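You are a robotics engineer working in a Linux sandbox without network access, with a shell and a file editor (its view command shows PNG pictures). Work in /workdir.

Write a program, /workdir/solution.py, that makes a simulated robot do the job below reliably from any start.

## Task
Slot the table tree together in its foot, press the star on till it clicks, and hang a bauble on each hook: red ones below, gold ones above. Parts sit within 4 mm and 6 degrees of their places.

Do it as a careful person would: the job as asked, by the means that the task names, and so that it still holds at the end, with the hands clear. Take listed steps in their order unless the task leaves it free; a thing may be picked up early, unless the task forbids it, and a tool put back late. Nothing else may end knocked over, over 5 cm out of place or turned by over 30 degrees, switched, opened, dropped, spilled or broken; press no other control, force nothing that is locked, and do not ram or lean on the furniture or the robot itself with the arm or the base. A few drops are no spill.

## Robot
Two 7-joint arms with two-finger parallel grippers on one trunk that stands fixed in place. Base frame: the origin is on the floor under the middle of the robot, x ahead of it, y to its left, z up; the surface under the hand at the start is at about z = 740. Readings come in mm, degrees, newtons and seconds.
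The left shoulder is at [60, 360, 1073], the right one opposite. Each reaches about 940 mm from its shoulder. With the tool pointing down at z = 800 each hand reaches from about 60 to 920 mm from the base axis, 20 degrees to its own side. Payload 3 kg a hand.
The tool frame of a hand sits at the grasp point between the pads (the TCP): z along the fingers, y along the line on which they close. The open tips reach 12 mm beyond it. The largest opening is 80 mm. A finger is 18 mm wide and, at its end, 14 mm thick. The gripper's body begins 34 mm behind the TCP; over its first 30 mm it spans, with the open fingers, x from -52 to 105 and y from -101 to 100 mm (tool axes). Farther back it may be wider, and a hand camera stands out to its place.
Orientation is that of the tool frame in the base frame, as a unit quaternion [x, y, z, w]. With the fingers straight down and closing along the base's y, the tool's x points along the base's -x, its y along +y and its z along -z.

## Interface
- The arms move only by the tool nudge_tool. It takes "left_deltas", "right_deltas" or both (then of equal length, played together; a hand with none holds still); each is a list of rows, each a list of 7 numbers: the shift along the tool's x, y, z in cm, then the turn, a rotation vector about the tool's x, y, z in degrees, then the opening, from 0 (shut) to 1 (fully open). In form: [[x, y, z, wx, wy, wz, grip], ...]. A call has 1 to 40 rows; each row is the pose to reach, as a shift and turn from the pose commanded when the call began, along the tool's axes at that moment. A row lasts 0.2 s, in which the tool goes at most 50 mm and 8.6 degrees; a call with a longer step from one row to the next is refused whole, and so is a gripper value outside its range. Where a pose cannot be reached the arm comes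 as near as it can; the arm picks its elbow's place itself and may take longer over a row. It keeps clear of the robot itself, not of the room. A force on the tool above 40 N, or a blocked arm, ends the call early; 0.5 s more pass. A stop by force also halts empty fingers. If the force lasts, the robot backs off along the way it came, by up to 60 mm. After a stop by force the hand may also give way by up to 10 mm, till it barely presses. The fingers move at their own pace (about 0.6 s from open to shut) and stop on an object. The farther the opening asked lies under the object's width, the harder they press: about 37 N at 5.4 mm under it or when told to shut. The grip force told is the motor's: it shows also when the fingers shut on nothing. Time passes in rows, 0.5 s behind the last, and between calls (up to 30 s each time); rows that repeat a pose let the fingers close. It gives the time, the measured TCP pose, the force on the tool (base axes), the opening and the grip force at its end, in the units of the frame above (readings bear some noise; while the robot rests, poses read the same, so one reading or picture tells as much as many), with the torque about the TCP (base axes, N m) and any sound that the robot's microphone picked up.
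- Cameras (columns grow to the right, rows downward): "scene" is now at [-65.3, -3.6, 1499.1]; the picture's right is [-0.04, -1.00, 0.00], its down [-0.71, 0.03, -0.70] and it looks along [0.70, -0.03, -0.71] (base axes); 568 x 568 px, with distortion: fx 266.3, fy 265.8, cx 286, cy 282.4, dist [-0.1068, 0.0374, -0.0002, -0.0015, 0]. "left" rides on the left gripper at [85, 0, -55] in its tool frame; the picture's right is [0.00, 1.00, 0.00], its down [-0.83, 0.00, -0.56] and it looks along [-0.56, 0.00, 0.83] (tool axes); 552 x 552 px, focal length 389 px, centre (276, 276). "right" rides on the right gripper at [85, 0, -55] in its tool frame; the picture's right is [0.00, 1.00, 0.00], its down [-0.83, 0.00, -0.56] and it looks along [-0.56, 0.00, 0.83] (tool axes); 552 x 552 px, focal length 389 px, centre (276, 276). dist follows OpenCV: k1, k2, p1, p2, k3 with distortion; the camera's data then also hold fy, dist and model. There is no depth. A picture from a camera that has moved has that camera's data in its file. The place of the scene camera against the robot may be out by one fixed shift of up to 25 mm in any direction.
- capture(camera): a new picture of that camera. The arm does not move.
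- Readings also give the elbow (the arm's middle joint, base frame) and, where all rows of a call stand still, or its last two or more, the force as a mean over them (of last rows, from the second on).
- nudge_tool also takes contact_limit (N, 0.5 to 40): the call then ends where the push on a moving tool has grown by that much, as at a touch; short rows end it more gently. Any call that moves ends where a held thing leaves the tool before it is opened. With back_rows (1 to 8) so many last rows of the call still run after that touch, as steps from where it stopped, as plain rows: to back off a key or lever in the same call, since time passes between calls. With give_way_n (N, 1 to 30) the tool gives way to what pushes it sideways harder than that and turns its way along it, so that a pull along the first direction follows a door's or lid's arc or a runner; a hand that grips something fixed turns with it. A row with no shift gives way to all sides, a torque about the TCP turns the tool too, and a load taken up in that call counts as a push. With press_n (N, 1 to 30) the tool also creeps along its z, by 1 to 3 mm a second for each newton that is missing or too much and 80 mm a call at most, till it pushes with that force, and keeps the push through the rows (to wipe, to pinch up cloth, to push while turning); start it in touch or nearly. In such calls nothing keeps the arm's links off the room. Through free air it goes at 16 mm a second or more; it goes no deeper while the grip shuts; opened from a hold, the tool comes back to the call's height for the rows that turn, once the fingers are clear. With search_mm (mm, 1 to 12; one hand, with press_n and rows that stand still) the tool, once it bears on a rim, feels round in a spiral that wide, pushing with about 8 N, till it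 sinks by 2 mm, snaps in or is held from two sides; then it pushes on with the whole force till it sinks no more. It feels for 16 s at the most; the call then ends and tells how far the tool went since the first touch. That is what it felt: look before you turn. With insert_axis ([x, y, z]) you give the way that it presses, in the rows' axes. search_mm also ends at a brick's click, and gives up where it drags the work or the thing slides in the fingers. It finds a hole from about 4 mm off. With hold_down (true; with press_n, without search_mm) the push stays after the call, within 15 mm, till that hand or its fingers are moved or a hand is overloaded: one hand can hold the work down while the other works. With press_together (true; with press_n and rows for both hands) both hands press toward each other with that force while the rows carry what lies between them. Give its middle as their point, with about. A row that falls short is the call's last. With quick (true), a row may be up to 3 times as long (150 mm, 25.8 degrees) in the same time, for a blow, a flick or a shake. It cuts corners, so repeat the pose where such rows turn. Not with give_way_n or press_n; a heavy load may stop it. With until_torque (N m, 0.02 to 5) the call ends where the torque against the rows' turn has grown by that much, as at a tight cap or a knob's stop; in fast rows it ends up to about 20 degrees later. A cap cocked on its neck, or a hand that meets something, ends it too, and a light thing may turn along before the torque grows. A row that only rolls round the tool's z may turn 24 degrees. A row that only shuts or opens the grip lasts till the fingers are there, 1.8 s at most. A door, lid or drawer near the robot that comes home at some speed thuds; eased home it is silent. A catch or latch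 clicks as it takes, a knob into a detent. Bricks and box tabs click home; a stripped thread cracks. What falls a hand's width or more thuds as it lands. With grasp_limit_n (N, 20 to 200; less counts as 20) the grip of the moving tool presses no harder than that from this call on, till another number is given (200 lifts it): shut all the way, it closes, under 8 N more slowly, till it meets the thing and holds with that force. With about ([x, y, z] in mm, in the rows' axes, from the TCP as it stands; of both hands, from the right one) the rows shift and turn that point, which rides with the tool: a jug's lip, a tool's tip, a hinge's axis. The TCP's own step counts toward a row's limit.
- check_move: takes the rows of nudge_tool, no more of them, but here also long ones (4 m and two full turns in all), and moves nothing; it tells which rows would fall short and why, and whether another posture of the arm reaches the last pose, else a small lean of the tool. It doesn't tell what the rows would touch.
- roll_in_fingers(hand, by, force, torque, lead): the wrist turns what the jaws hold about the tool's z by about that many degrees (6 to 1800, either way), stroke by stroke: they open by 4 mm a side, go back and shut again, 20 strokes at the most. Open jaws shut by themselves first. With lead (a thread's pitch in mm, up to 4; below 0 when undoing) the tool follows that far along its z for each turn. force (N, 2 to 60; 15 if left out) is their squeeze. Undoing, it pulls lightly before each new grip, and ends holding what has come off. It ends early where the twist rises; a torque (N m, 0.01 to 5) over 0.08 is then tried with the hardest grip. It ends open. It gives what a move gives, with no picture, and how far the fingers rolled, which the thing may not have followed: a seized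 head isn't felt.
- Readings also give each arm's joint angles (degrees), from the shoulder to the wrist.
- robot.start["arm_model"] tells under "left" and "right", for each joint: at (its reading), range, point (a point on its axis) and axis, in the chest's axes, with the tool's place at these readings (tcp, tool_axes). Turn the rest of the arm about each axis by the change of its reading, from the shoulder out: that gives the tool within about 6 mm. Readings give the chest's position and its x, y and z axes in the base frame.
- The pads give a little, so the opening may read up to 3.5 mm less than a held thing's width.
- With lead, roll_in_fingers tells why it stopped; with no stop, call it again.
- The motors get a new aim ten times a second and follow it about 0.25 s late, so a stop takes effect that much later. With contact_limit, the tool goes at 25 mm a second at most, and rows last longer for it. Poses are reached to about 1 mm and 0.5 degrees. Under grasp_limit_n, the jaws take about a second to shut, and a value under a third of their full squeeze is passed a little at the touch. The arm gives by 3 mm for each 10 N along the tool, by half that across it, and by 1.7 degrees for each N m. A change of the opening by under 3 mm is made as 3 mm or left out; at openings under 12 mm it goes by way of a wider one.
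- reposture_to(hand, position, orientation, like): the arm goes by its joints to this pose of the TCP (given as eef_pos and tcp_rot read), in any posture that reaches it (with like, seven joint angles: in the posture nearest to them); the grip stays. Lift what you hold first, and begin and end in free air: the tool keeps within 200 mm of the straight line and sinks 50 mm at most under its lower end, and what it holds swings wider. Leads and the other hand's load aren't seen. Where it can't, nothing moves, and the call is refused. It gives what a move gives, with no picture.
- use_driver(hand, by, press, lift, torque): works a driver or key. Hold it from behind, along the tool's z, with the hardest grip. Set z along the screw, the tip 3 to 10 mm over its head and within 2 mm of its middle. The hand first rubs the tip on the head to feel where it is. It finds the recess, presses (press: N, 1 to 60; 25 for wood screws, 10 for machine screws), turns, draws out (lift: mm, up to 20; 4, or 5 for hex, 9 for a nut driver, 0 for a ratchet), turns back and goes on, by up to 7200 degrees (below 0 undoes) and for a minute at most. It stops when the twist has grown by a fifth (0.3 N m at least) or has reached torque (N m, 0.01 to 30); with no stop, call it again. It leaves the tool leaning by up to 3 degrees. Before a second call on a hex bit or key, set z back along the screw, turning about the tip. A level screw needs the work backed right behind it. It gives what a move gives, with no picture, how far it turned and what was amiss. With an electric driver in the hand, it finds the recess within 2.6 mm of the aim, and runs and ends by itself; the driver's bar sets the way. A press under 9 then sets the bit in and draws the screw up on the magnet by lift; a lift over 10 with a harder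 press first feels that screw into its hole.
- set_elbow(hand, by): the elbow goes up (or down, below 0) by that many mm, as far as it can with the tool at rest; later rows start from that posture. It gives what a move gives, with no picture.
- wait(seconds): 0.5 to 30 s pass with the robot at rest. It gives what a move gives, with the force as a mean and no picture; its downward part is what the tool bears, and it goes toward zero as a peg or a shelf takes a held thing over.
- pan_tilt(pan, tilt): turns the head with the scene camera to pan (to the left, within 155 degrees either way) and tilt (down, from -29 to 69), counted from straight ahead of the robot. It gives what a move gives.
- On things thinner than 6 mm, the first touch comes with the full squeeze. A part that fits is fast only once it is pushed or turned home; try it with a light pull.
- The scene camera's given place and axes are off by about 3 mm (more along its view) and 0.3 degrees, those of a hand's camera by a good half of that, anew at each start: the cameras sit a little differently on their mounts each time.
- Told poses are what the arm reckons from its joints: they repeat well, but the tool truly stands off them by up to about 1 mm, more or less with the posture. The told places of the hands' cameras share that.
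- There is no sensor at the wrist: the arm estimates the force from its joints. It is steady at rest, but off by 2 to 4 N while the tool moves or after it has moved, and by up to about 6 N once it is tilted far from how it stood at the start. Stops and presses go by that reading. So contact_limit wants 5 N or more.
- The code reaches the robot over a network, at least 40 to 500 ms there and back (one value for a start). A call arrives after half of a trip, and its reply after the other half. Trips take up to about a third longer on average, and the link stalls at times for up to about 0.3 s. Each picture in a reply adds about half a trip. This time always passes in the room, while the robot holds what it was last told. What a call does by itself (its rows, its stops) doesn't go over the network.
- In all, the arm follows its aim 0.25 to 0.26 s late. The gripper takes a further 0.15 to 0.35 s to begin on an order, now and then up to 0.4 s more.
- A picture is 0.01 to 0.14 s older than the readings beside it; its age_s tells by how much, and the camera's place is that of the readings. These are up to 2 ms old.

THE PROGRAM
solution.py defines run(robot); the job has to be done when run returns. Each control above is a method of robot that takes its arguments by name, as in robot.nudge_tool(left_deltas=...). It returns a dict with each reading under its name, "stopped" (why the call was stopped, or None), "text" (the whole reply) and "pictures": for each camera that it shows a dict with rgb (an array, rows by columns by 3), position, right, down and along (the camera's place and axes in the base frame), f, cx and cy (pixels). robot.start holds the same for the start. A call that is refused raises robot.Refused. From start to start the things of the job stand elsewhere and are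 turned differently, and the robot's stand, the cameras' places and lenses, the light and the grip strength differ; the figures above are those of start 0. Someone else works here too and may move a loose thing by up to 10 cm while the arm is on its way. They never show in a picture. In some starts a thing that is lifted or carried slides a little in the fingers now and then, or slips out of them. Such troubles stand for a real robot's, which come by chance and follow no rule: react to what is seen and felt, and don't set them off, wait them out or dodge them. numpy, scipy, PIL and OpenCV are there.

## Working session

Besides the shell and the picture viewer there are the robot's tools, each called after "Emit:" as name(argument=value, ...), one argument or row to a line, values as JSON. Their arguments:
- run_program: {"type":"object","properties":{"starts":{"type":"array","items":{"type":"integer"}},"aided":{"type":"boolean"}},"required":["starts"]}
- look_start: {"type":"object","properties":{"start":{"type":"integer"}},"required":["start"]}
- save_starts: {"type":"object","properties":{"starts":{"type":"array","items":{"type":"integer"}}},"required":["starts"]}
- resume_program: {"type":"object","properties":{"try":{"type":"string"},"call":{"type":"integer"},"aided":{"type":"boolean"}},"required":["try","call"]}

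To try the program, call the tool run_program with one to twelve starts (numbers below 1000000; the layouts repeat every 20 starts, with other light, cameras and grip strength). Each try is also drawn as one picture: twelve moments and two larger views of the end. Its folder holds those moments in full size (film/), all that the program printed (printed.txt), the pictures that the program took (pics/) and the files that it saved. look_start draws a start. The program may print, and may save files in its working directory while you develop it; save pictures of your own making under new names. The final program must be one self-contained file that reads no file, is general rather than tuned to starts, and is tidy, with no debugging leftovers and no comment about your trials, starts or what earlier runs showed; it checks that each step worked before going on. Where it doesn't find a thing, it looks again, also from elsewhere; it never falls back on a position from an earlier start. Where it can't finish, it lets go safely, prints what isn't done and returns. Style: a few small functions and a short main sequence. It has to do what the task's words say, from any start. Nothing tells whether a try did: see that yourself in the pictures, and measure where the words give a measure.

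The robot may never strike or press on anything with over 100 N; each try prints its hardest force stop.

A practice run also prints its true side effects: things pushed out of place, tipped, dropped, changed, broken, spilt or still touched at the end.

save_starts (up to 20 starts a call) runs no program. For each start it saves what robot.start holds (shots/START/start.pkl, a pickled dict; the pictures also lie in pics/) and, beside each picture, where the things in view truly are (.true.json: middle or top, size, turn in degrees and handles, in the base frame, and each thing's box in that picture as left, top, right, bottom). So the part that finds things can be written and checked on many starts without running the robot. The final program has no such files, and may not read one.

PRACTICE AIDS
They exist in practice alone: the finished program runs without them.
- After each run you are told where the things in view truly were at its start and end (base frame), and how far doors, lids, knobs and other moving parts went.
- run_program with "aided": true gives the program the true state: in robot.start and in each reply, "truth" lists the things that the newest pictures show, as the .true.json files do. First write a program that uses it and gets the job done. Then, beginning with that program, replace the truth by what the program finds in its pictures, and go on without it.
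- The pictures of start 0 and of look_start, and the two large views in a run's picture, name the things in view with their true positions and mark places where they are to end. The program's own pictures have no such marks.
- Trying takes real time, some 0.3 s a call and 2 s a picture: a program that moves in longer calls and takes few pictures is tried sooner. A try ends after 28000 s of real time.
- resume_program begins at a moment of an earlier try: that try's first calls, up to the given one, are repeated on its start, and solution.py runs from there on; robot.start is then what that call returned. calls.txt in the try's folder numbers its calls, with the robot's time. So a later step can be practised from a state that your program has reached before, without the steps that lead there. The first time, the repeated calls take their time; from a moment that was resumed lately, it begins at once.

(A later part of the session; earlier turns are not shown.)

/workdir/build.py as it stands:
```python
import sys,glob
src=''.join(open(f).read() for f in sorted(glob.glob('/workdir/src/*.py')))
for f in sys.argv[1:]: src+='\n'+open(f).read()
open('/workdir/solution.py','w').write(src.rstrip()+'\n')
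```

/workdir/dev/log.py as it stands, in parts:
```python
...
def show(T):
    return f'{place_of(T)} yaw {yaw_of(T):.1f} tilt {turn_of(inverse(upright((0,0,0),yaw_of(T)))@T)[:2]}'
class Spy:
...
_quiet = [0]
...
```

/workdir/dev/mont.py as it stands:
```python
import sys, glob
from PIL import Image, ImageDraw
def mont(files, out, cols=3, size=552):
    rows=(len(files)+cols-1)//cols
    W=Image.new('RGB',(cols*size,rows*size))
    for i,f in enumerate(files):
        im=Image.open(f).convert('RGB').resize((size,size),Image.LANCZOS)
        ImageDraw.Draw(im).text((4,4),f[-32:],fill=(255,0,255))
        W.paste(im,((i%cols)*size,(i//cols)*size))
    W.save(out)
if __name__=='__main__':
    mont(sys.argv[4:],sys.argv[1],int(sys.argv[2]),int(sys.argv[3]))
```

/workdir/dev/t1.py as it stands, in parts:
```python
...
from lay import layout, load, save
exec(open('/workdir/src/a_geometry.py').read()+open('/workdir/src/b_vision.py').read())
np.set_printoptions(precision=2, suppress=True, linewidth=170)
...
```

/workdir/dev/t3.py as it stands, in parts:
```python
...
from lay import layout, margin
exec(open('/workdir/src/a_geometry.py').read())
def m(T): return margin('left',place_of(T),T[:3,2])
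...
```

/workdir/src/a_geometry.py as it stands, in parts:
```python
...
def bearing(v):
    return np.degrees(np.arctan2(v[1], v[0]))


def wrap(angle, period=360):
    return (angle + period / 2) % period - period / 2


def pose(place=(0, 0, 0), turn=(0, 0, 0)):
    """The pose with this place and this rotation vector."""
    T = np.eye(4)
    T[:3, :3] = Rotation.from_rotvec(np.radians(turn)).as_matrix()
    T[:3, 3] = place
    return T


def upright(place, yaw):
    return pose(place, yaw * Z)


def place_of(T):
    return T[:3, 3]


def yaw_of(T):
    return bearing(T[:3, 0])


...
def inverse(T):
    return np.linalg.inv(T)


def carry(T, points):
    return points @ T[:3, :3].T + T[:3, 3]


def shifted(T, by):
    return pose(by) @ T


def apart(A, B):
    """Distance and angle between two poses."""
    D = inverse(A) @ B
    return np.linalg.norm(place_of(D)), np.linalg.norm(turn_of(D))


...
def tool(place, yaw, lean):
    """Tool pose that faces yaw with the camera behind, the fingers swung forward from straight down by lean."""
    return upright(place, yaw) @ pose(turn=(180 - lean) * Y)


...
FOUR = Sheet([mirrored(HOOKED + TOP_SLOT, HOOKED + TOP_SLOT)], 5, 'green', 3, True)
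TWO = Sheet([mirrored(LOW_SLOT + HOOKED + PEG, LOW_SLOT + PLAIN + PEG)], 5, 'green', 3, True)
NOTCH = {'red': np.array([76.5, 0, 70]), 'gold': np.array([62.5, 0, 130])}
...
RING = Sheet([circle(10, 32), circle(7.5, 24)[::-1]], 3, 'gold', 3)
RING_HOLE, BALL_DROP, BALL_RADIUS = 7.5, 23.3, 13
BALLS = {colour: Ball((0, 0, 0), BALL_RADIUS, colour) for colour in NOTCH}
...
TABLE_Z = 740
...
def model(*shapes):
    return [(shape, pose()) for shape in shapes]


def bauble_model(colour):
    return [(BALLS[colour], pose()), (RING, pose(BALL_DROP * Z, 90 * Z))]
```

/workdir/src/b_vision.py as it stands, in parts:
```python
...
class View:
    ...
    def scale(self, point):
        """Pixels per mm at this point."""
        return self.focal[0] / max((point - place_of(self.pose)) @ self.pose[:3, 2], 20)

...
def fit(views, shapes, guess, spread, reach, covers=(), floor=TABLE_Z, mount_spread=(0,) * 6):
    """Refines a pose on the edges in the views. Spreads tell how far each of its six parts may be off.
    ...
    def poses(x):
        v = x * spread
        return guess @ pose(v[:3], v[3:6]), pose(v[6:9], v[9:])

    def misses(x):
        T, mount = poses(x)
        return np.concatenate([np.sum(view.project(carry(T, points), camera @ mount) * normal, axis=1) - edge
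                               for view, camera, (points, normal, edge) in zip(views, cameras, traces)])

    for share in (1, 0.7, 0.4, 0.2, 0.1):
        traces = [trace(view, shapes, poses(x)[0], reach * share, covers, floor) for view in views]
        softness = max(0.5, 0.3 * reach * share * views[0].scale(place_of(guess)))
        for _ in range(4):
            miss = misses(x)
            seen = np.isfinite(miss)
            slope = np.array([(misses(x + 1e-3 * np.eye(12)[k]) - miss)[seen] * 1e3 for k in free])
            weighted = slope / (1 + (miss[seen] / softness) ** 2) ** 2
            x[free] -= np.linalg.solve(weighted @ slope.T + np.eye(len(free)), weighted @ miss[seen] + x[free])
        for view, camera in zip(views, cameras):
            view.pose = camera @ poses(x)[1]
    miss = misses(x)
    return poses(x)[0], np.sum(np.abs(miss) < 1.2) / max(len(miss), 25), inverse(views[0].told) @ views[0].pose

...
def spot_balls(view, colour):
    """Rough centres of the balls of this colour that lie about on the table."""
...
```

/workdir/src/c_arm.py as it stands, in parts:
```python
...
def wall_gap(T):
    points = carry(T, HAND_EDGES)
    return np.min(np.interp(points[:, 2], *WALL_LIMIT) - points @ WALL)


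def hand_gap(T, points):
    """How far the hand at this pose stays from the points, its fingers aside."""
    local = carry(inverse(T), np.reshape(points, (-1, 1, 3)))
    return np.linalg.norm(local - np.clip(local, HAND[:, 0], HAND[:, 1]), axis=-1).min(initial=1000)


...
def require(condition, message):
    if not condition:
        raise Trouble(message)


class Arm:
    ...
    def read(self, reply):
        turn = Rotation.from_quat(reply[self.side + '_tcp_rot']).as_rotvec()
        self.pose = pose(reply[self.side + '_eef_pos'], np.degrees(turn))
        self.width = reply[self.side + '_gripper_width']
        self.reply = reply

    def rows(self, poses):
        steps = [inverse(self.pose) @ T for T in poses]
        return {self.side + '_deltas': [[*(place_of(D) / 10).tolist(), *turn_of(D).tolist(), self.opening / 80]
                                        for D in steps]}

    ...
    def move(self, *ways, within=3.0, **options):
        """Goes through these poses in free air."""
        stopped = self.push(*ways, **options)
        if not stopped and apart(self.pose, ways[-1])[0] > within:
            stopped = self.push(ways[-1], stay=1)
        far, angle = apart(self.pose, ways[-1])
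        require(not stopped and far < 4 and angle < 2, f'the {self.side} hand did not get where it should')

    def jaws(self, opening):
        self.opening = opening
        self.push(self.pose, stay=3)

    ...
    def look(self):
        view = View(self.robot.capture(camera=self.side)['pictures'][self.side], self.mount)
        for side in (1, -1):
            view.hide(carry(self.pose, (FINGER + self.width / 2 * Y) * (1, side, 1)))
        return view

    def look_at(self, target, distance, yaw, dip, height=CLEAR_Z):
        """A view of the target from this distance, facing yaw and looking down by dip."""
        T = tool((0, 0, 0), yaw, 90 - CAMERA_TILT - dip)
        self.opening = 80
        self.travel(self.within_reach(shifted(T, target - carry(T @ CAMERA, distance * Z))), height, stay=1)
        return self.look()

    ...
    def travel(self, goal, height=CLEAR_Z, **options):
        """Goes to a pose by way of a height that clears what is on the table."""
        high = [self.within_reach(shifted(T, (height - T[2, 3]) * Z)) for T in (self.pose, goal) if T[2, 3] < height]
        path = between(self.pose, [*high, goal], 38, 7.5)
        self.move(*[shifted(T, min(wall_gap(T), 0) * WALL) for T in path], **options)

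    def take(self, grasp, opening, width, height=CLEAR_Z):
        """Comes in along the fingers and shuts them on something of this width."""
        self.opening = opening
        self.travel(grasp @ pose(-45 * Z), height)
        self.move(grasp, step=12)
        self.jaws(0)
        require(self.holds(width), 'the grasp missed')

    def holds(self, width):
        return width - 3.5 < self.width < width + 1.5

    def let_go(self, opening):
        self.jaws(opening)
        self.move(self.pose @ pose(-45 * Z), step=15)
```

View /workdir/pics/v.png

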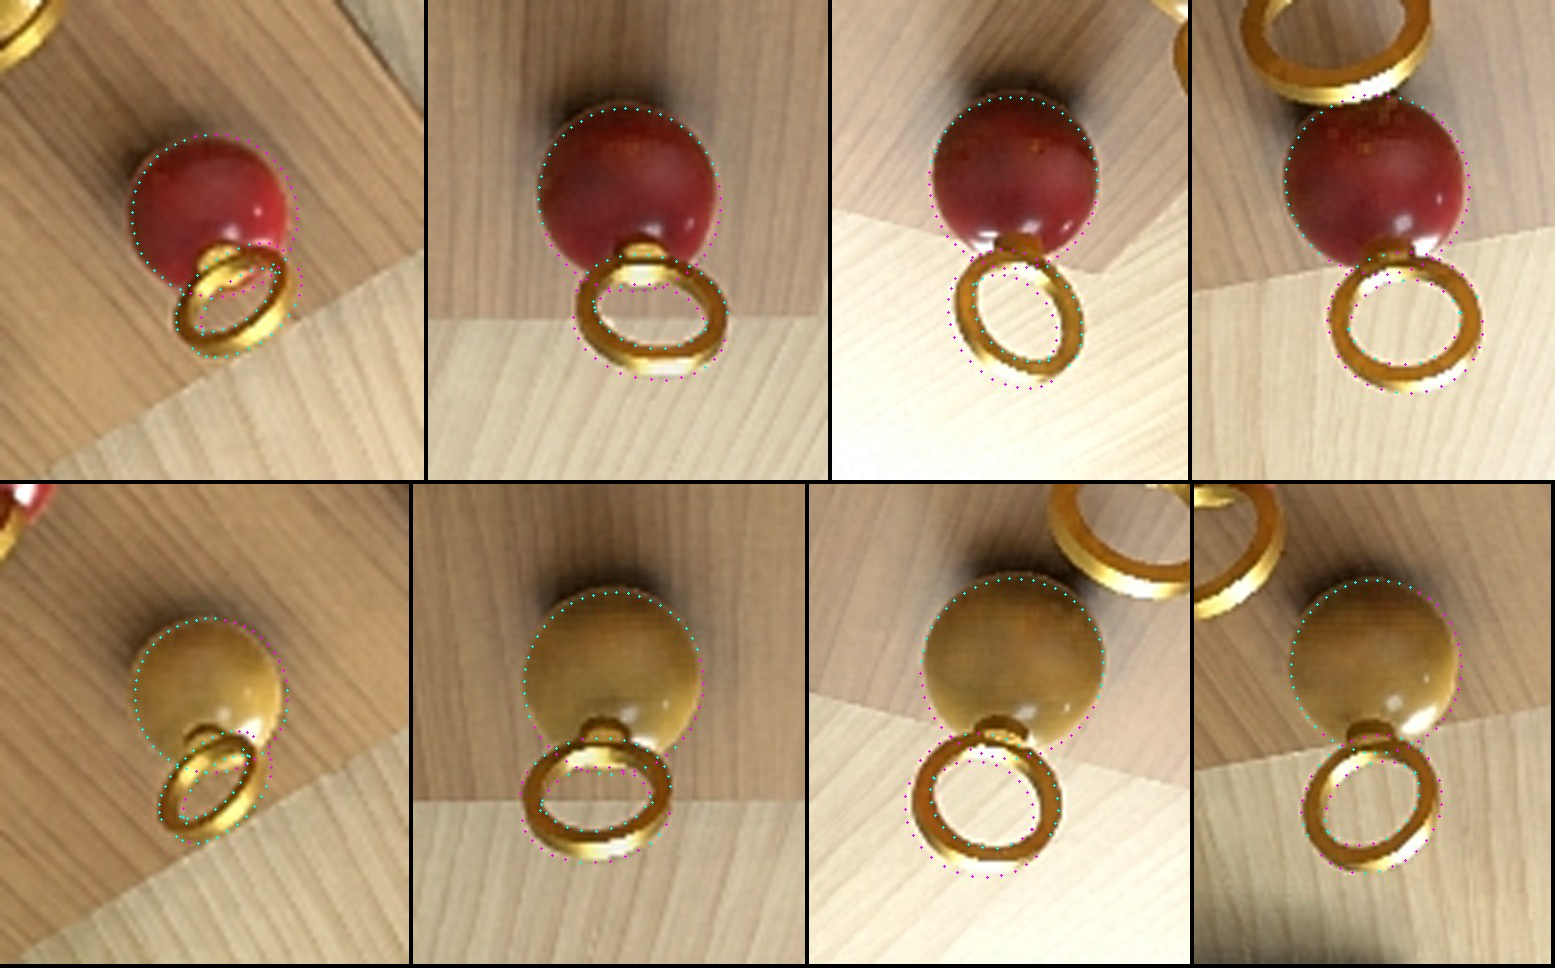

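```bash
cd /workdir && python - <<'EOF'
p='src/b_vision.py'; s=open(p).read()
s=s.replace('''    miss = misses(x)
    return poses(x)[0], np.sum(np.abs(miss) < 1.2) / max(len(miss), 25), inverse(views[0].told) @ views[0].pose''','''    agree = np.abs(misses(x)) < max(1.2, 0.7 * views[-1].scale(place_of(guess)))
    return poses(x)[0], agree.sum() / max(len(agree), 25), inverse(views[0].told) @ views[0].pose''')
open(p,'w').write(s)
p='src/a_geometry.py'; s=open(p).read()
s=s.replace("RING_HOLE, BALL_DROP, BALL_RADIUS = 7.5, 23.3, 13","RING_HOLE, BALL_DROP, BALL_RADIUS = 7.5, 23.3, 12.8")
open(p,'w').write(s)
EOF
cat > src/g_baubles.py <<'EOF'
# ---------------------------------------------------------------- hanging the baubles

RING_GRASP = tool(BALL_DROP * Z, 0, 40) @ pose(-6 * Z)
LOW_Z = TABLE_Z + 130


def spot_baubles(view):
    """The baubles in this view that stand on their board, each as its colour and its pose."""
    found = []
    for colour in NOTCH:
        for centre in spot_balls(view, colour):
            ball, share, _ = fit([view], model(BALLS[colour]), pose(centre), (4, 4, 1, 0, 0, 0), 5)
            if share > 0.4:
                rings = [fit([view], bauble_model(colour)[1:], ball @ pose(turn=yaw * Z), (0, 0, 0, 3, 3, 12), 3)
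                         for yaw in range(-90, 90, 20)]
                bauble, share, _ = max(rings, key=lambda ring: ring[1])
                if share > 0.4:
                    found.append((colour, bauble))
    return found


def bauble_points(baubles):
    return [carry(T, z * Z) for _, T in baubles for z in (0, BALL_DROP - 3)]


def take_bauble(arm, colour, baubles):
    """Lifts the bauble of this colour that the hand gets at best. Gives its pose in the tool's frame."""
    def room(T):
        others = bauble_points([other for other in baubles if apart(other[1], T)[0] > 5])
        return min(hand_gap(T @ RING_GRASP, others) - BALL_RADIUS, wall_gap(T @ RING_GRASP))

    choices = [T @ pose(turn=180 * round((30 - yaw_of(T)) / 180) * Z) for kind, T in baubles if kind == colour]
    require(choices, f'no {colour} bauble is to be seen')
    bauble = min(choices, key=lambda T: (room(T) < 2, T[:3, 3] @ T[:3, 0]))
    print('room', [round(room(T)) for T in choices], room(bauble))
    arm.opening = 34
    arm.travel(bauble @ RING_GRASP @ pose(-45 * Z), LOW_Z, stay=1)
    bauble, share, _ = fit([arm.look()], bauble_model(colour), bauble, (0.5, 2, 1, 3, 1, 0.5), 4)
    require(share > 0.45, 'the bauble is no longer where it was')
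    arm.move(bauble @ RING_GRASP, step=12)
    arm.jaws(0)
    require(arm.holds(20), 'the grasp missed')
    held = inverse(arm.pose) @ bauble
    arm.move(shifted(arm.pose, 15 * Z), shifted(arm.pose, (LOW_Z - arm.pose[2, 3]) * Z), step=15)
    return held


def hang_bauble(arm, colour, held, side):
    """Threads the held bauble's ring over the tip of its hook and lowers it into the notch."""
    def grip(out, up):
        return side @ pose(NOTCH[colour] + (out, 0, up - BALL_DROP), 180 * Z) @ inverse(held)

    arm.travel(grip(25, -0.5), LOW_Z, stay=1)
    seen, share, _ = fit([arm.look()], bauble_model(colour), arm.pose @ held, (1, 1, 3, 3, 3, 0), 5)
    print('inhand', show(inverse(arm.pose @ held) @ seen))
    require(share > 0.4 and arm.holds(20), 'the bauble is not in the hand')
    held = inverse(arm.pose) @ seen
    arm.move(grip(14, -0.5), grip(0, -0.5), step=4, stay=1)
    arm.look()
    arm.move(grip(0, -6.5), step=2, stay=1)
    arm.jaws(32)
    arm.move(shifted(arm.pose, 70 * side[:3, 0] + 30 * Z), step=12)
    arm.look()


def turn_tree(arm, star, angle):
    """Turns the tree in its foot by the star."""
    grasps = [star @ tool((0, 0, 38), flip, 0) for flip in (0, 180)]
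    grasp = min(grasps, key=lambda T: abs(wrap(bearing(-T[:3, 0]) + angle / 2 - 60)))
    axis = pose(place_of(star))
    arm.take(grasp, 32, 8)
    arm.move(*[axis @ pose(turn=a * Z) @ inverse(axis) @ grasp for a in np.linspace(0, angle, 2 + int(abs(angle) / 5))[1:]])
    arm.let_go(32)
    return axis @ pose(turn=angle * Z) @ inverse(axis)


EOF
cat > dev/ex7.py <<'EOF'
def run(robot):
    robot = Spy(robot)
    L, R = Arm(robot, 'left'), Arm(robot, 'right')
    L.mount, R.mount = pose([-0.6,0.9,1.3],[-0.07,0.04,-0.09]), pose([-0.1,0.3,-1.2],[-0.15,-0.06,0.03])
    tree = {FOUR: upright((732.2,-44.5,746.7),36.2), TWO: upright((732.5,-44.6,746.9),-52.7)}
    side = tree[FOUR] @ pose(turn=180 * Z)
    for colour in NOTCH:
        _quiet[0] = 1
        B = spot_baubles(R.look_at(np.array([490, -180, 775]), 300, 30, 60, LOW_Z))
        _quiet[0] = 0
        print([(c, place_of(T).round().tolist(), round(yaw_of(T))) for c, T in B])
        held = take_bauble(R, colour, B)
        hang_bauble(R, colour, held, side)
    R.look_at(carry(side, np.array([60, 0, 80])), 250, yaw_of(side) + 180 - 50, 20, LOW_Z)
EOF
python build.py dev/log.py dev/ex7.py; tail -1 runs/022_start0/calls.txt
```

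```text
129 286.8 s nudge_tool
```

Emit:
resume_program(
  try="022_start0",
  call=129,
)

```text
start 0: the program crashed; ended at 343 s after 32 calls; force stops 0; side effects: none; picture: runs/023_start0/film.png
truly, at the start (base frame, mm): tree foot middle [730.0, -47.0, 750.0], turned -164.0 degrees; four-hook tree half middle [837.0, 201.0, 844.0], turned -131.0 degrees; two-hook tree half middle [791.0, 270.0, 850.0], turned -131.0 degrees; hanging bauble middle [489.0, -111.0, 776.0], turned -122.0 degrees; hanging bauble middle [508.0, -194.0, 776.0], turned -122.0 degrees; hanging bauble middle [457.0, -162.0, 776.0], turned -122.0 degrees; hanging bauble middle [540.0, -143.0, 776.0], turned -122.0 degrees; hanging bauble middle [426.0, -213.0, 776.0], turned -122.0 degrees; hanging bauble middle [477.0, -245.0, 776.0], turned -122.0 degrees; tree star middle [559.0, -226.0, 785.0], turned 148.0 degrees; bauble board middle [508.0, -194.0, 751.0], turned -122.0 degrees
truly, at the end (base frame, mm): tree foot middle [731.0, -44.0, 750.0], turned 36.0 degrees; four-hook tree half middle [732.0, -44.0, 846.0], turned 36.0 degrees; two-hook tree half middle [738.0, -52.0, 852.0], turned -54.0 degrees; hanging bauble middle [489.0, -111.0, 776.0], turned -122.0 degrees; hanging bauble middle [508.0, -194.0, 776.0], turned -122.0 degrees; hanging bauble middle [458.0, -162.0, 776.0], turned -122.0 degrees; hanging bauble middle [540.0, -143.0, 776.0], turned -122.0 degrees; hanging bauble middle [670.0, -89.0, 795.0], turned -145.0 degrees; hanging bauble middle [681.0, -81.0, 855.0], turned -142.0 degrees; tree star middle [732.0, -44.0, 975.0], turned -98.0 degrees; bauble board middle [508.0, -194.0, 751.0], turned -122.0 degrees; tree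 board middle [818.0, 240.0, 748.0], turned -131.0 degrees
247.2, 794.1] F=[1.2, -0.7, -0.5] w=18.6 q=[121, -49, -129, 159, -14, -25, -65] 
  #22 t=326.7 r 7  p=[475.3, -247.6, 870.3] F=[1.6, -1.1, -2.8] w=18.6 q=[104, -39, -110, 164, -15, -16, -56] 
  #23 t=329.6 r 8  p=[659.2, -98.7, 881.3] F=[0.1, -1.5, -0.1] w=18.6 q=[163, -44, -126, 115, 70, -22, -98] 
  #24 capture {'camera': 'right'}
  fit4 gold n=1 share=0.71 [661.9 -96.6 854.1] yaw 35.9 tilt [-0.5 -1.1]
inhand [-0.3  0.3  0.6] yaw 0.0 tilt [-0.2 -0.9]
  #25 t=332.6 r 8  p=[678.9, -83.4, 880.0] F=[-1.2, -1.9, -1.0] w=18.6 q=[164, -52, -122, 101, 90, -27, -124] 
  #26 capture {'camera': 'right'}
  #27 t=334.9 r 4  p=[680.0, -83.3, 873.9] F=[0.1, -1.3, 0.3] w=18.6 q=[164, -54, -121, 101, 88, -28, -124] 
  #28 t=336.9 r 4  p=[679.9, -83.2, 874.0] F=[-0.3, -1.3, 0.5] w=31.6 q=[164, -54, -121, 101, 88, -28, -124] 
  #29 t=339.2 r 7  p=[623.6, -124.9, 904.1] F=[0.0, -0.1, -0.8] w=31.6 q=[150, -45, -112, 122, 76, -27, -107] 
  #30 capture {'camera': 'right'}
  #31 t=341.3 r 8  p=[603.3, -103.0, 909.0] F=[0.0, -0.7, -0.4] w=79.4 q=[164, -37, -122, 125, 72, -33, -79] 
  #32 t=342.3 r 6  p=[602.6, -103.4, 909.1] F=[-0.3, -1.0, -0.1] w=79.4 q=[164, -37, -122, 125, 72, -33, -78] 
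Traceback (most recent call last):
  File "solution.py", line 881, in run
    R.look_at(carry(side, np.array([60, 0, 80])), 250, yaw_of(side) + 180 - 50, 20, LOW_Z)
    ~~~~~~~~~^^^^^^^^^^^^^^^^^^^^^^^^^^^^^^^^^^^^^^^^^^^^^^^^^^^^^^^^^^^^^^^^^^^^^^^^^^^^^
  File "solution.py", line 522, in look_at
    self.travel(self.within_reach(shifted(T, target - carry(T @ CAMERA, distance * Z))), height, stay=1)
    ~~~~~~~~~~~^^^^^^^^^^^^^^^^^^^^^^^^^^^^^^^^^^^^^^^^^^^^^^^^^^^^^^^^^^^^^^^^^^^^^^^^^^^^^^^^^^^^^^^^^
  File "solution.py", line 532, in travel
    self.move(*[shifted(T, min(wall_gap(T), 0) * WALL) for T in path], **options)
    ~~~~~~~~~^^^^^^^^^^^^^^^^^^^^^^^^^^^^^^^^^^^^^^^^^^^^^^^^^^^^^^^^^^^^^^^^^^^^
  File "solution.py", line 491, in move
    require(not stopped and far < 4 and angle < 2, f'the {self.side} hand did not get where it should')
    ~~~~~~~^^^^^^^^^^^^^^^^^^^^^^^^^^^^^^^^^^^^^^^^^^^^^^^^^^^^^^^^^^^^^^^^^^^^^^^^^^^^^^^^^^^^^^^^^^^^
  File "solution.py", line 453, in require
    raise Trouble(message)
<run_path>.Trouble: the right hand did not get where it should
```

```bash
cd /workdir && head -30 runs/023_start0/printed.txt | cut -c1-200; python dev/mont.py pics/v.png 4 400 $(ls runs/023_start0/pics/*right.png | tail -10 | sed -n '2,5p;7,10p')
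```

```text
  #1 t=288.9 r 6  p=[429.4, -214.6, 972.5] F=[-0.7, -0.5, -0.6] w=80.0 q=[5, -16, 17, 150, 5, 50, -12] 
  #2 capture {'camera': 'right'}
[('red', [427.0, -213.0, 766.0], 58), ('red', [511.0, -194.0, 766.0], 54), ('red', [491.0, -110.0, 766.0], 55), ('gold', [479.0, -244.0, 766.0], 55), ('gold', [459.0, -161.0, 766.0], 61), ('gold', [54
room [30, 4, -13] 29.754683385745306
  #3 t=293.0 r 11  p=[410.0, -241.3, 828.2] F=[0.9, -0.5, -0.2] w=34.4 q=[42, 4, -26, 160, 119, 32, -157] 
  #4 capture {'camera': 'right'}
  fit1 red n=1 share=0.75 [ 426.4 -211.8  766.2] yaw 57.9 tilt [ 0.2 -0.5]
  #5 t=295.3 r 4  p=[424.1, -214.5, 794.1] F=[-0.2, -1.6, 0.6] w=34.4 q=[46, 15, -26, 154, 126, 36, -158] 
  #6 t=297.4 r 4  p=[424.1, -214.9, 794.0] F=[-0.6, -1.2, 0.2] w=18.6 q=[46, 15, -26, 154, 126, 36, -158] 
  #7 t=299.7 r 7  p=[424.4, -215.9, 870.4] F=[0.5, -0.7, -1.8] w=18.6 q=[46, -3, -25, 159, 112, 24, -145] 
  #8 t=302.6 r 10  p=[647.5, -106.2, 820.7] F=[0.3, -0.6, 0.4] w=18.6 q=[48, 37, -21, 112, 122, 16, -119] 
  #9 capture {'camera': 'right'}
  fit2 red n=1 share=0.58 [ 649.7 -104.3  793.9] yaw 36.3 tilt [-0.5 -1.6]
inhand [-0.9  0.6  1. ] yaw 0.0 tilt [-0.5 -1.3]
  #10 t=305.8 r 9  p=[669.2, -91.3, 820.2] F=[-0.6, -1.0, 0.0] w=18.6 q=[46, 40, -18, 107, 111, 14, -107] 
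  #11 capture {'camera': 'right'}
  #12 t=308.3 r 5  p=[668.4, -91.5, 814.4] F=[0.1, -1.0, 1.8] w=18.6 q=[46, 41, -19, 107, 113, 14, -109] 
  #13 t=310.3 r 4  p=[668.2, -91.6, 814.1] F=[-0.1, -1.3, 2.8] w=32.5 q=[46, 41, -19, 107, 113, 14, -109] 
  #14 t=312.6 r 7  p=[612.6, -131.9, 843.3] F=[1.0, -0.2, -0.6] w=32.5 q=[48, 29, -22, 121, 120, 15, -119] 
  #15 capture {'camera': 'right'}
  #16 t=316.1 r 8  p=[429.9, -215.1, 974.5] F=[-0.1, -0.2, -1.5] w=80.0 q=[59, -20, -38, 150, -16, 51, 4] 
  #17 capture {'camera': 'right'}
[('red', [511.0, -194.0, 766.0], 54), ('red', [491.0, -110.0, 766.0], 63), ('red', [695.0, -76.0, 766.0], 15), ('gold', [479.0, -244.0, 766.0], 54), ('gold', [459.0, -161.0, 766.0], 60), ('gold', [542
room [69, 14, -13] 68.8490476700273
  #18 t=320.1 r 11  p=[456.2, -271.4, 826.7] F=[1.2, -1.3, -0.3] w=34.4 q=[110, -42, -124, 165, -17, -24, -63] 
  #19 capture {'camera': 'right'}
  fit3 gold n=1 share=0.78 [ 477.8 -243.1  766.5] yaw 54.4 tilt [ 0.6 -2.5]
  #20 t=322.4 r 4  p=[475.4, -247.6, 793.9] F=[1.3, -1.7, -0.8] w=34.4 q=[121, -49, -130, 159, -14, -26, -65] 
  #21 t=324.4 r 4  p=[475.2, -247.2, 794.1] F=[1.2, -0.7, -0.5] w=18.6 q=[121, -49, -129, 159, -14, -25, -65] 
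  #22 t=326.7 r 7  p=[475.3, -247.6, 870.3] F=[1.6, -1.1, -2.8] w=18.6 q=[104, -39, -110, 164, -15, -16, -56] 
```

View /workdir/pics/v.png

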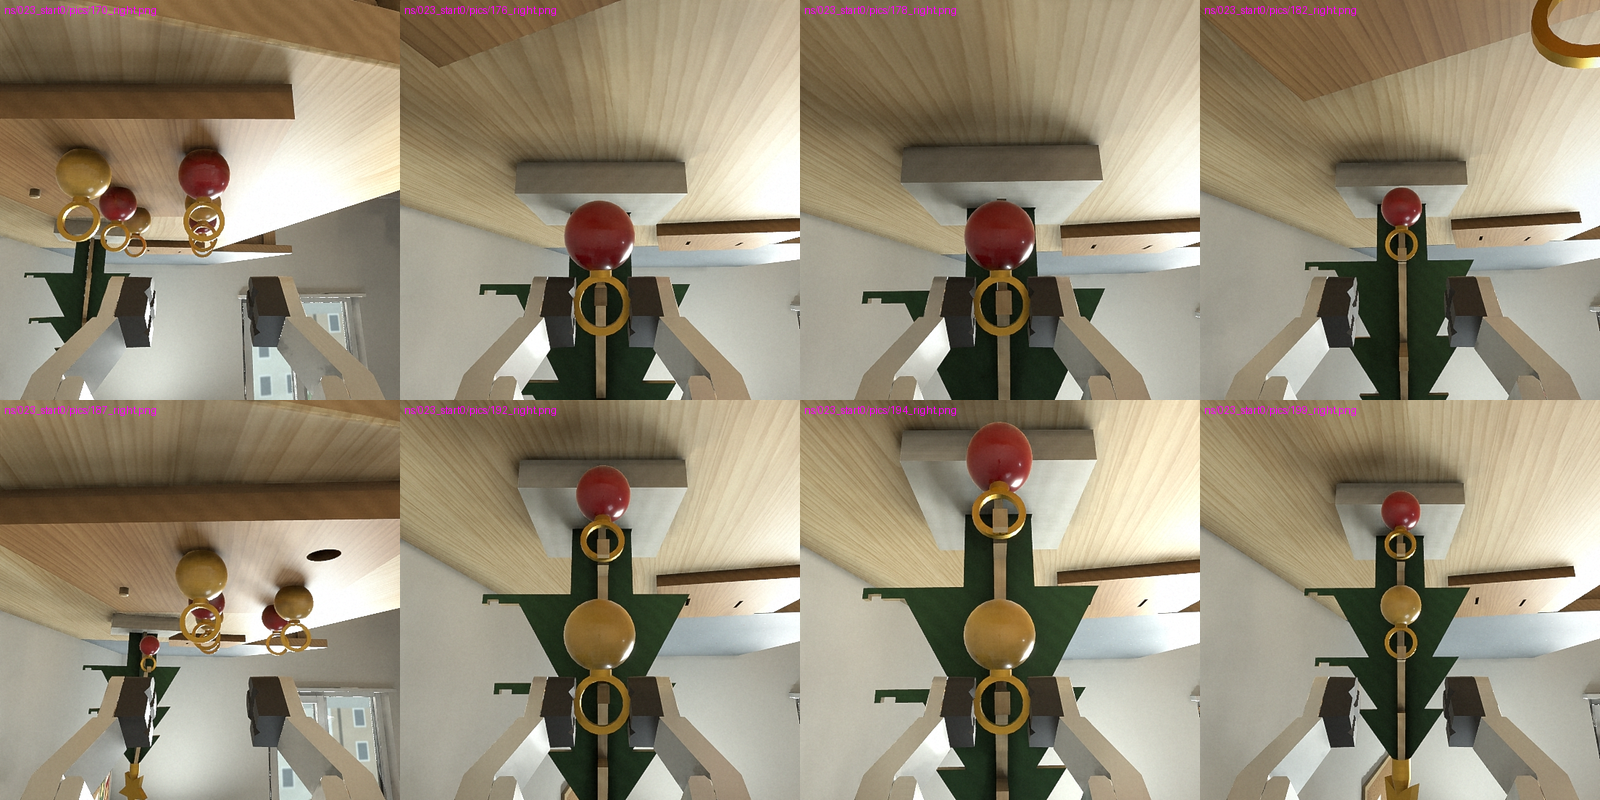

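```bash
cd /workdir && cat > dev/ex7.py <<'EOF'
def run(robot):
    robot = Spy(robot)
    L, R = Arm(robot, 'left'), Arm(robot, 'right')
    R.opening = 0
    print([(j['range']) for j in robot.start['arm_model']['right']['joints']] if 'arm_model' in robot.start else list(robot.start))
    def up():
        r = robot.set_elbow(hand='right', by=400); R.read(r)
        print(r['time_s'], r['right_joint angles'], r['right_elbow'], r['right_eef_pos'], r['stopped'], [l for l in r['text'].split('\n') if not l.startswith(('left', 'right', 'time_s', 'chest', 'head'))])
    print(R.reply['time_s'], R.reply['right_elbow'], R.reply['right_eef_pos'])
    up(); up()
    R.travel(tool((640, -110, 881), 36, 40), LOW_Z)
    up()
    R.travel(tool((430, -215, 974), 30, -4), LOW_Z)
    up()
    R.travel(tool((456, -271, 870), 54, 40), LOW_Z)
    up()
    print(robot.check_move(**R.rows([tool((456, -271, 870), 54, 40), tool((456, -271, 870), 54, 130), tool((956, 271, 870), 54, 40)]))['text'][:900])
EOF
python build.py dev/log.py dev/ex7.py
```

```text
(no output)
```

Emit:
resume_program(
  try="023_start0",
  call=151,
)

```text
start 0: the program crashed; ended at 327 s after 0 calls; force stops 0; side effects: tree bauble6 is still touched; picture: runs/024_start0/film.png
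truly, at the start (base frame, mm): tree foot middle [730.0, -47.0, 750.0], turned -164.0 degrees; four-hook tree half middle [837.0, 201.0, 844.0], turned -131.0 degrees; two-hook tree half middle [791.0, 270.0, 850.0], turned -131.0 degrees; hanging bauble middle [489.0, -111.0, 776.0], turned -122.0 degrees; hanging bauble middle [508.0, -194.0, 776.0], turned -122.0 degrees; hanging bauble middle [457.0, -162.0, 776.0], turned -122.0 degrees; hanging bauble middle [540.0, -143.0, 776.0], turned -122.0 degrees; hanging bauble middle [426.0, -213.0, 776.0], turned -122.0 degrees; hanging bauble middle [477.0, -245.0, 776.0], turned -122.0 degrees; tree star middle [559.0, -226.0, 785.0], turned 148.0 degrees; bauble board middle [508.0, -194.0, 751.0], turned -122.0 degrees
truly, at the end (base frame, mm): tree foot middle [731.0, -44.0, 750.0], turned 36.0 degrees; four-hook tree half middle [732.0, -44.0, 846.0], turned 36.0 degrees; two-hook tree half middle [738.0, -52.0, 852.0], turned -54.0 degrees; hanging bauble middle [489.0, -111.0, 776.0], turned -122.0 degrees; hanging bauble middle [508.0, -194.0, 776.0], turned -122.0 degrees; hanging bauble middle [458.0, -162.0, 776.0], turned -122.0 degrees; hanging bauble middle [540.0, -143.0, 776.0], turned -122.0 degrees; hanging bauble middle [670.0, -89.0, 795.0], turned -145.0 degrees; hanging bauble middle [477.0, -246.0, 853.0], turned -122.0 degrees; tree star middle [732.0, -44.0, 975.0], turned -98.0 degrees; bauble board middle [508.0, -194.0, 751.0], turned -122.0 degrees
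Traceback (most recent call last):
  File "solution.py", line 872, in run
    print([(j['range']) for j in robot.start['arm_model']['right']['joints']] if 'arm_model' in robot.start else list(robot.start))
                                 ~~~~~~~~~~~~~~~~~~~~~~~~~~~~~~~~~^^^^^^^^^^
KeyError: 'joints'
```

```bash
cd /workdir && sed -i "/arm_model/c\    print(robot.start['arm_model']['right'])" dev/ex7.py && python build.py dev/log.py dev/ex7.py
```

```text
(no output)
```

Emit:
resume_program(
  try="023_start0",
  call=151,
)

```text
start 0: the program crashed; ended at 337 s after 6 calls; force stops 0; side effects: tree bauble6 is still touched; picture: runs/025_start0/film.png
truly, at the start (base frame, mm): tree foot middle [730.0, -47.0, 750.0], turned -164.0 degrees; four-hook tree half middle [837.0, 201.0, 844.0], turned -131.0 degrees; two-hook tree half middle [791.0, 270.0, 850.0], turned -131.0 degrees; hanging bauble middle [489.0, -111.0, 776.0], turned -122.0 degrees; hanging bauble middle [508.0, -194.0, 776.0], turned -122.0 degrees; hanging bauble middle [457.0, -162.0, 776.0], turned -122.0 degrees; hanging bauble middle [540.0, -143.0, 776.0], turned -122.0 degrees; hanging bauble middle [426.0, -213.0, 776.0], turned -122.0 degrees; hanging bauble middle [477.0, -245.0, 776.0], turned -122.0 degrees; tree star middle [559.0, -226.0, 785.0], turned 148.0 degrees; bauble board middle [508.0, -194.0, 751.0], turned -122.0 degrees
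truly, at the end (base frame, mm): tree foot middle [731.0, -44.0, 750.0], turned 36.0 degrees; four-hook tree half middle [732.0, -44.0, 846.0], turned 36.0 degrees; two-hook tree half middle [738.0, -52.0, 852.0], turned -54.0 degrees; hanging bauble middle [489.0, -111.0, 776.0], turned -122.0 degrees; hanging bauble middle [508.0, -194.0, 776.0], turned -122.0 degrees; hanging bauble middle [458.0, -162.0, 776.0], turned -122.0 degrees; hanging bauble middle [540.0, -143.0, 776.0], turned -122.0 degrees; hanging bauble middle [670.0, -89.0, 795.0], turned -145.0 degrees; hanging bauble middle [528.0, -166.0, 909.0], turned -143.0 degrees; tree star middle [732.0, -44.0, 975.0], turned -98.0 degrees; bauble board middle [508.0, -194.0, 751.0], turned -122.0 degrees
{'at': [5.11, -32.5, 5.45, 146.58, 3.2, 65.86, 8.43], 'range': [[-164.0, 164.0], [-99.0, 99.0], [-164.0, 164.0], [6.0, 174.0], [-164.0, 164.0], [-33.0, 179.0], [-209.0, 119.0]], 'point': [[60.0, -360.0, 0.0], [60.0, -360.0, 0.0], [-109.1, -375.1, 266.5], [-40.8, -361.2, 310.6], [338.5, -300.5, 228.6], [338.5, -300.5, 228.6], [425.5, -287.6, 121.6]], 'axis': [[0.0, 0.0, 1.0], [-0.0891, 0.996, 0.0], [-0.5352, -0.0479, 0.8434], [-0.1686, 0.9844, -0.051], [0.9026, 0.1333, -0.4093], [-0.1462, 0.9893, -0.0001], [-0.0003, -0.0001, -1.0]], 'slides': [False, False, False, False, False, False, False], 'tcp': [425.5, -287.6, 21.6], 'tool_axes': [[-1.0, 0.0005, 0.0003], [0.0005, 1.0, -0.0001], [-0.0003, -0.0001, -1.0]]}
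326.7 [188.9, -554.9, 1300.9] [475.4, -247.6, 870.6]
328.9 [127.3, -26.8, -140.4, 155.2, -68.8, -25.6, -3.2] [223.0, -486.8, 1326.0] [475.7, -247.1, 870.7] None []
330.3 [142.0, -23.4, -154.6, 153.5, -72.6, -31.5, 3.9] [234.0, -451.2, 1334.0] [475.7, -248.0, 870.7] None []
  #3 t=332.7 r 6  p=[639.1, -109.3, 880.3] F=[0.3, -1.8, -0.7] w=18.6 q=[164, -37, -131, 127, 46, -20, -70] 
333.9 [163.6, -37.2, -131.4, 126.7, 46.0, -19.7, -69.8] [302.0, -366.9, 1292.2] [639.4, -109.6, 880.4] None []
  #5 t=336.1 r 7  p=[537.6, -160.4, 925.1] F=[-0.5, -0.9, -1.4] w=18.6 q=[163, -27, -132, 112, 148, -33, -164] 
  #6 t=337.1 r 5  p=[532.4, -163.4, 926.1] F=[0.7, -0.1, -0.7] w=18.6 q=[163, -27, -131, 113, 148, -33, -164] 
Traceback (most recent call last):
  File "solution.py", line 880, in run
    R.travel(tool((430, -215, 974), 30, -4), LOW_Z)
    ~~~~~~~~^^^^^^^^^^^^^^^^^^^^^^^^^^^^^^^^^^^^^^^
  File "solution.py", line 532, in travel
    self.move(*[shifted(T, min(wall_gap(T), 0) * WALL) for T in path], **options)
    ~~~~~~~~~^^^^^^^^^^^^^^^^^^^^^^^^^^^^^^^^^^^^^^^^^^^^^^^^^^^^^^^^^^^^^^^^^^^^
  File "solution.py", line 491, in move
    require(not stopped and far < 4 and angle < 2, f'the {self.side} hand did not get where it should')
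    ~~~~~~~^^^^^^^^^^^^^^^^^^^^^^^^^^^^^^^^^^^^^^^^^^^^^^^^^^^^^^^^^^^^^^^^^^^^^^^^^^^^^^^^^^^^^^^^^^^^
  File "solution.py", line 453, in require
    raise Trouble(message)
<run_path>.Trouble: the right hand did not get where it should
```

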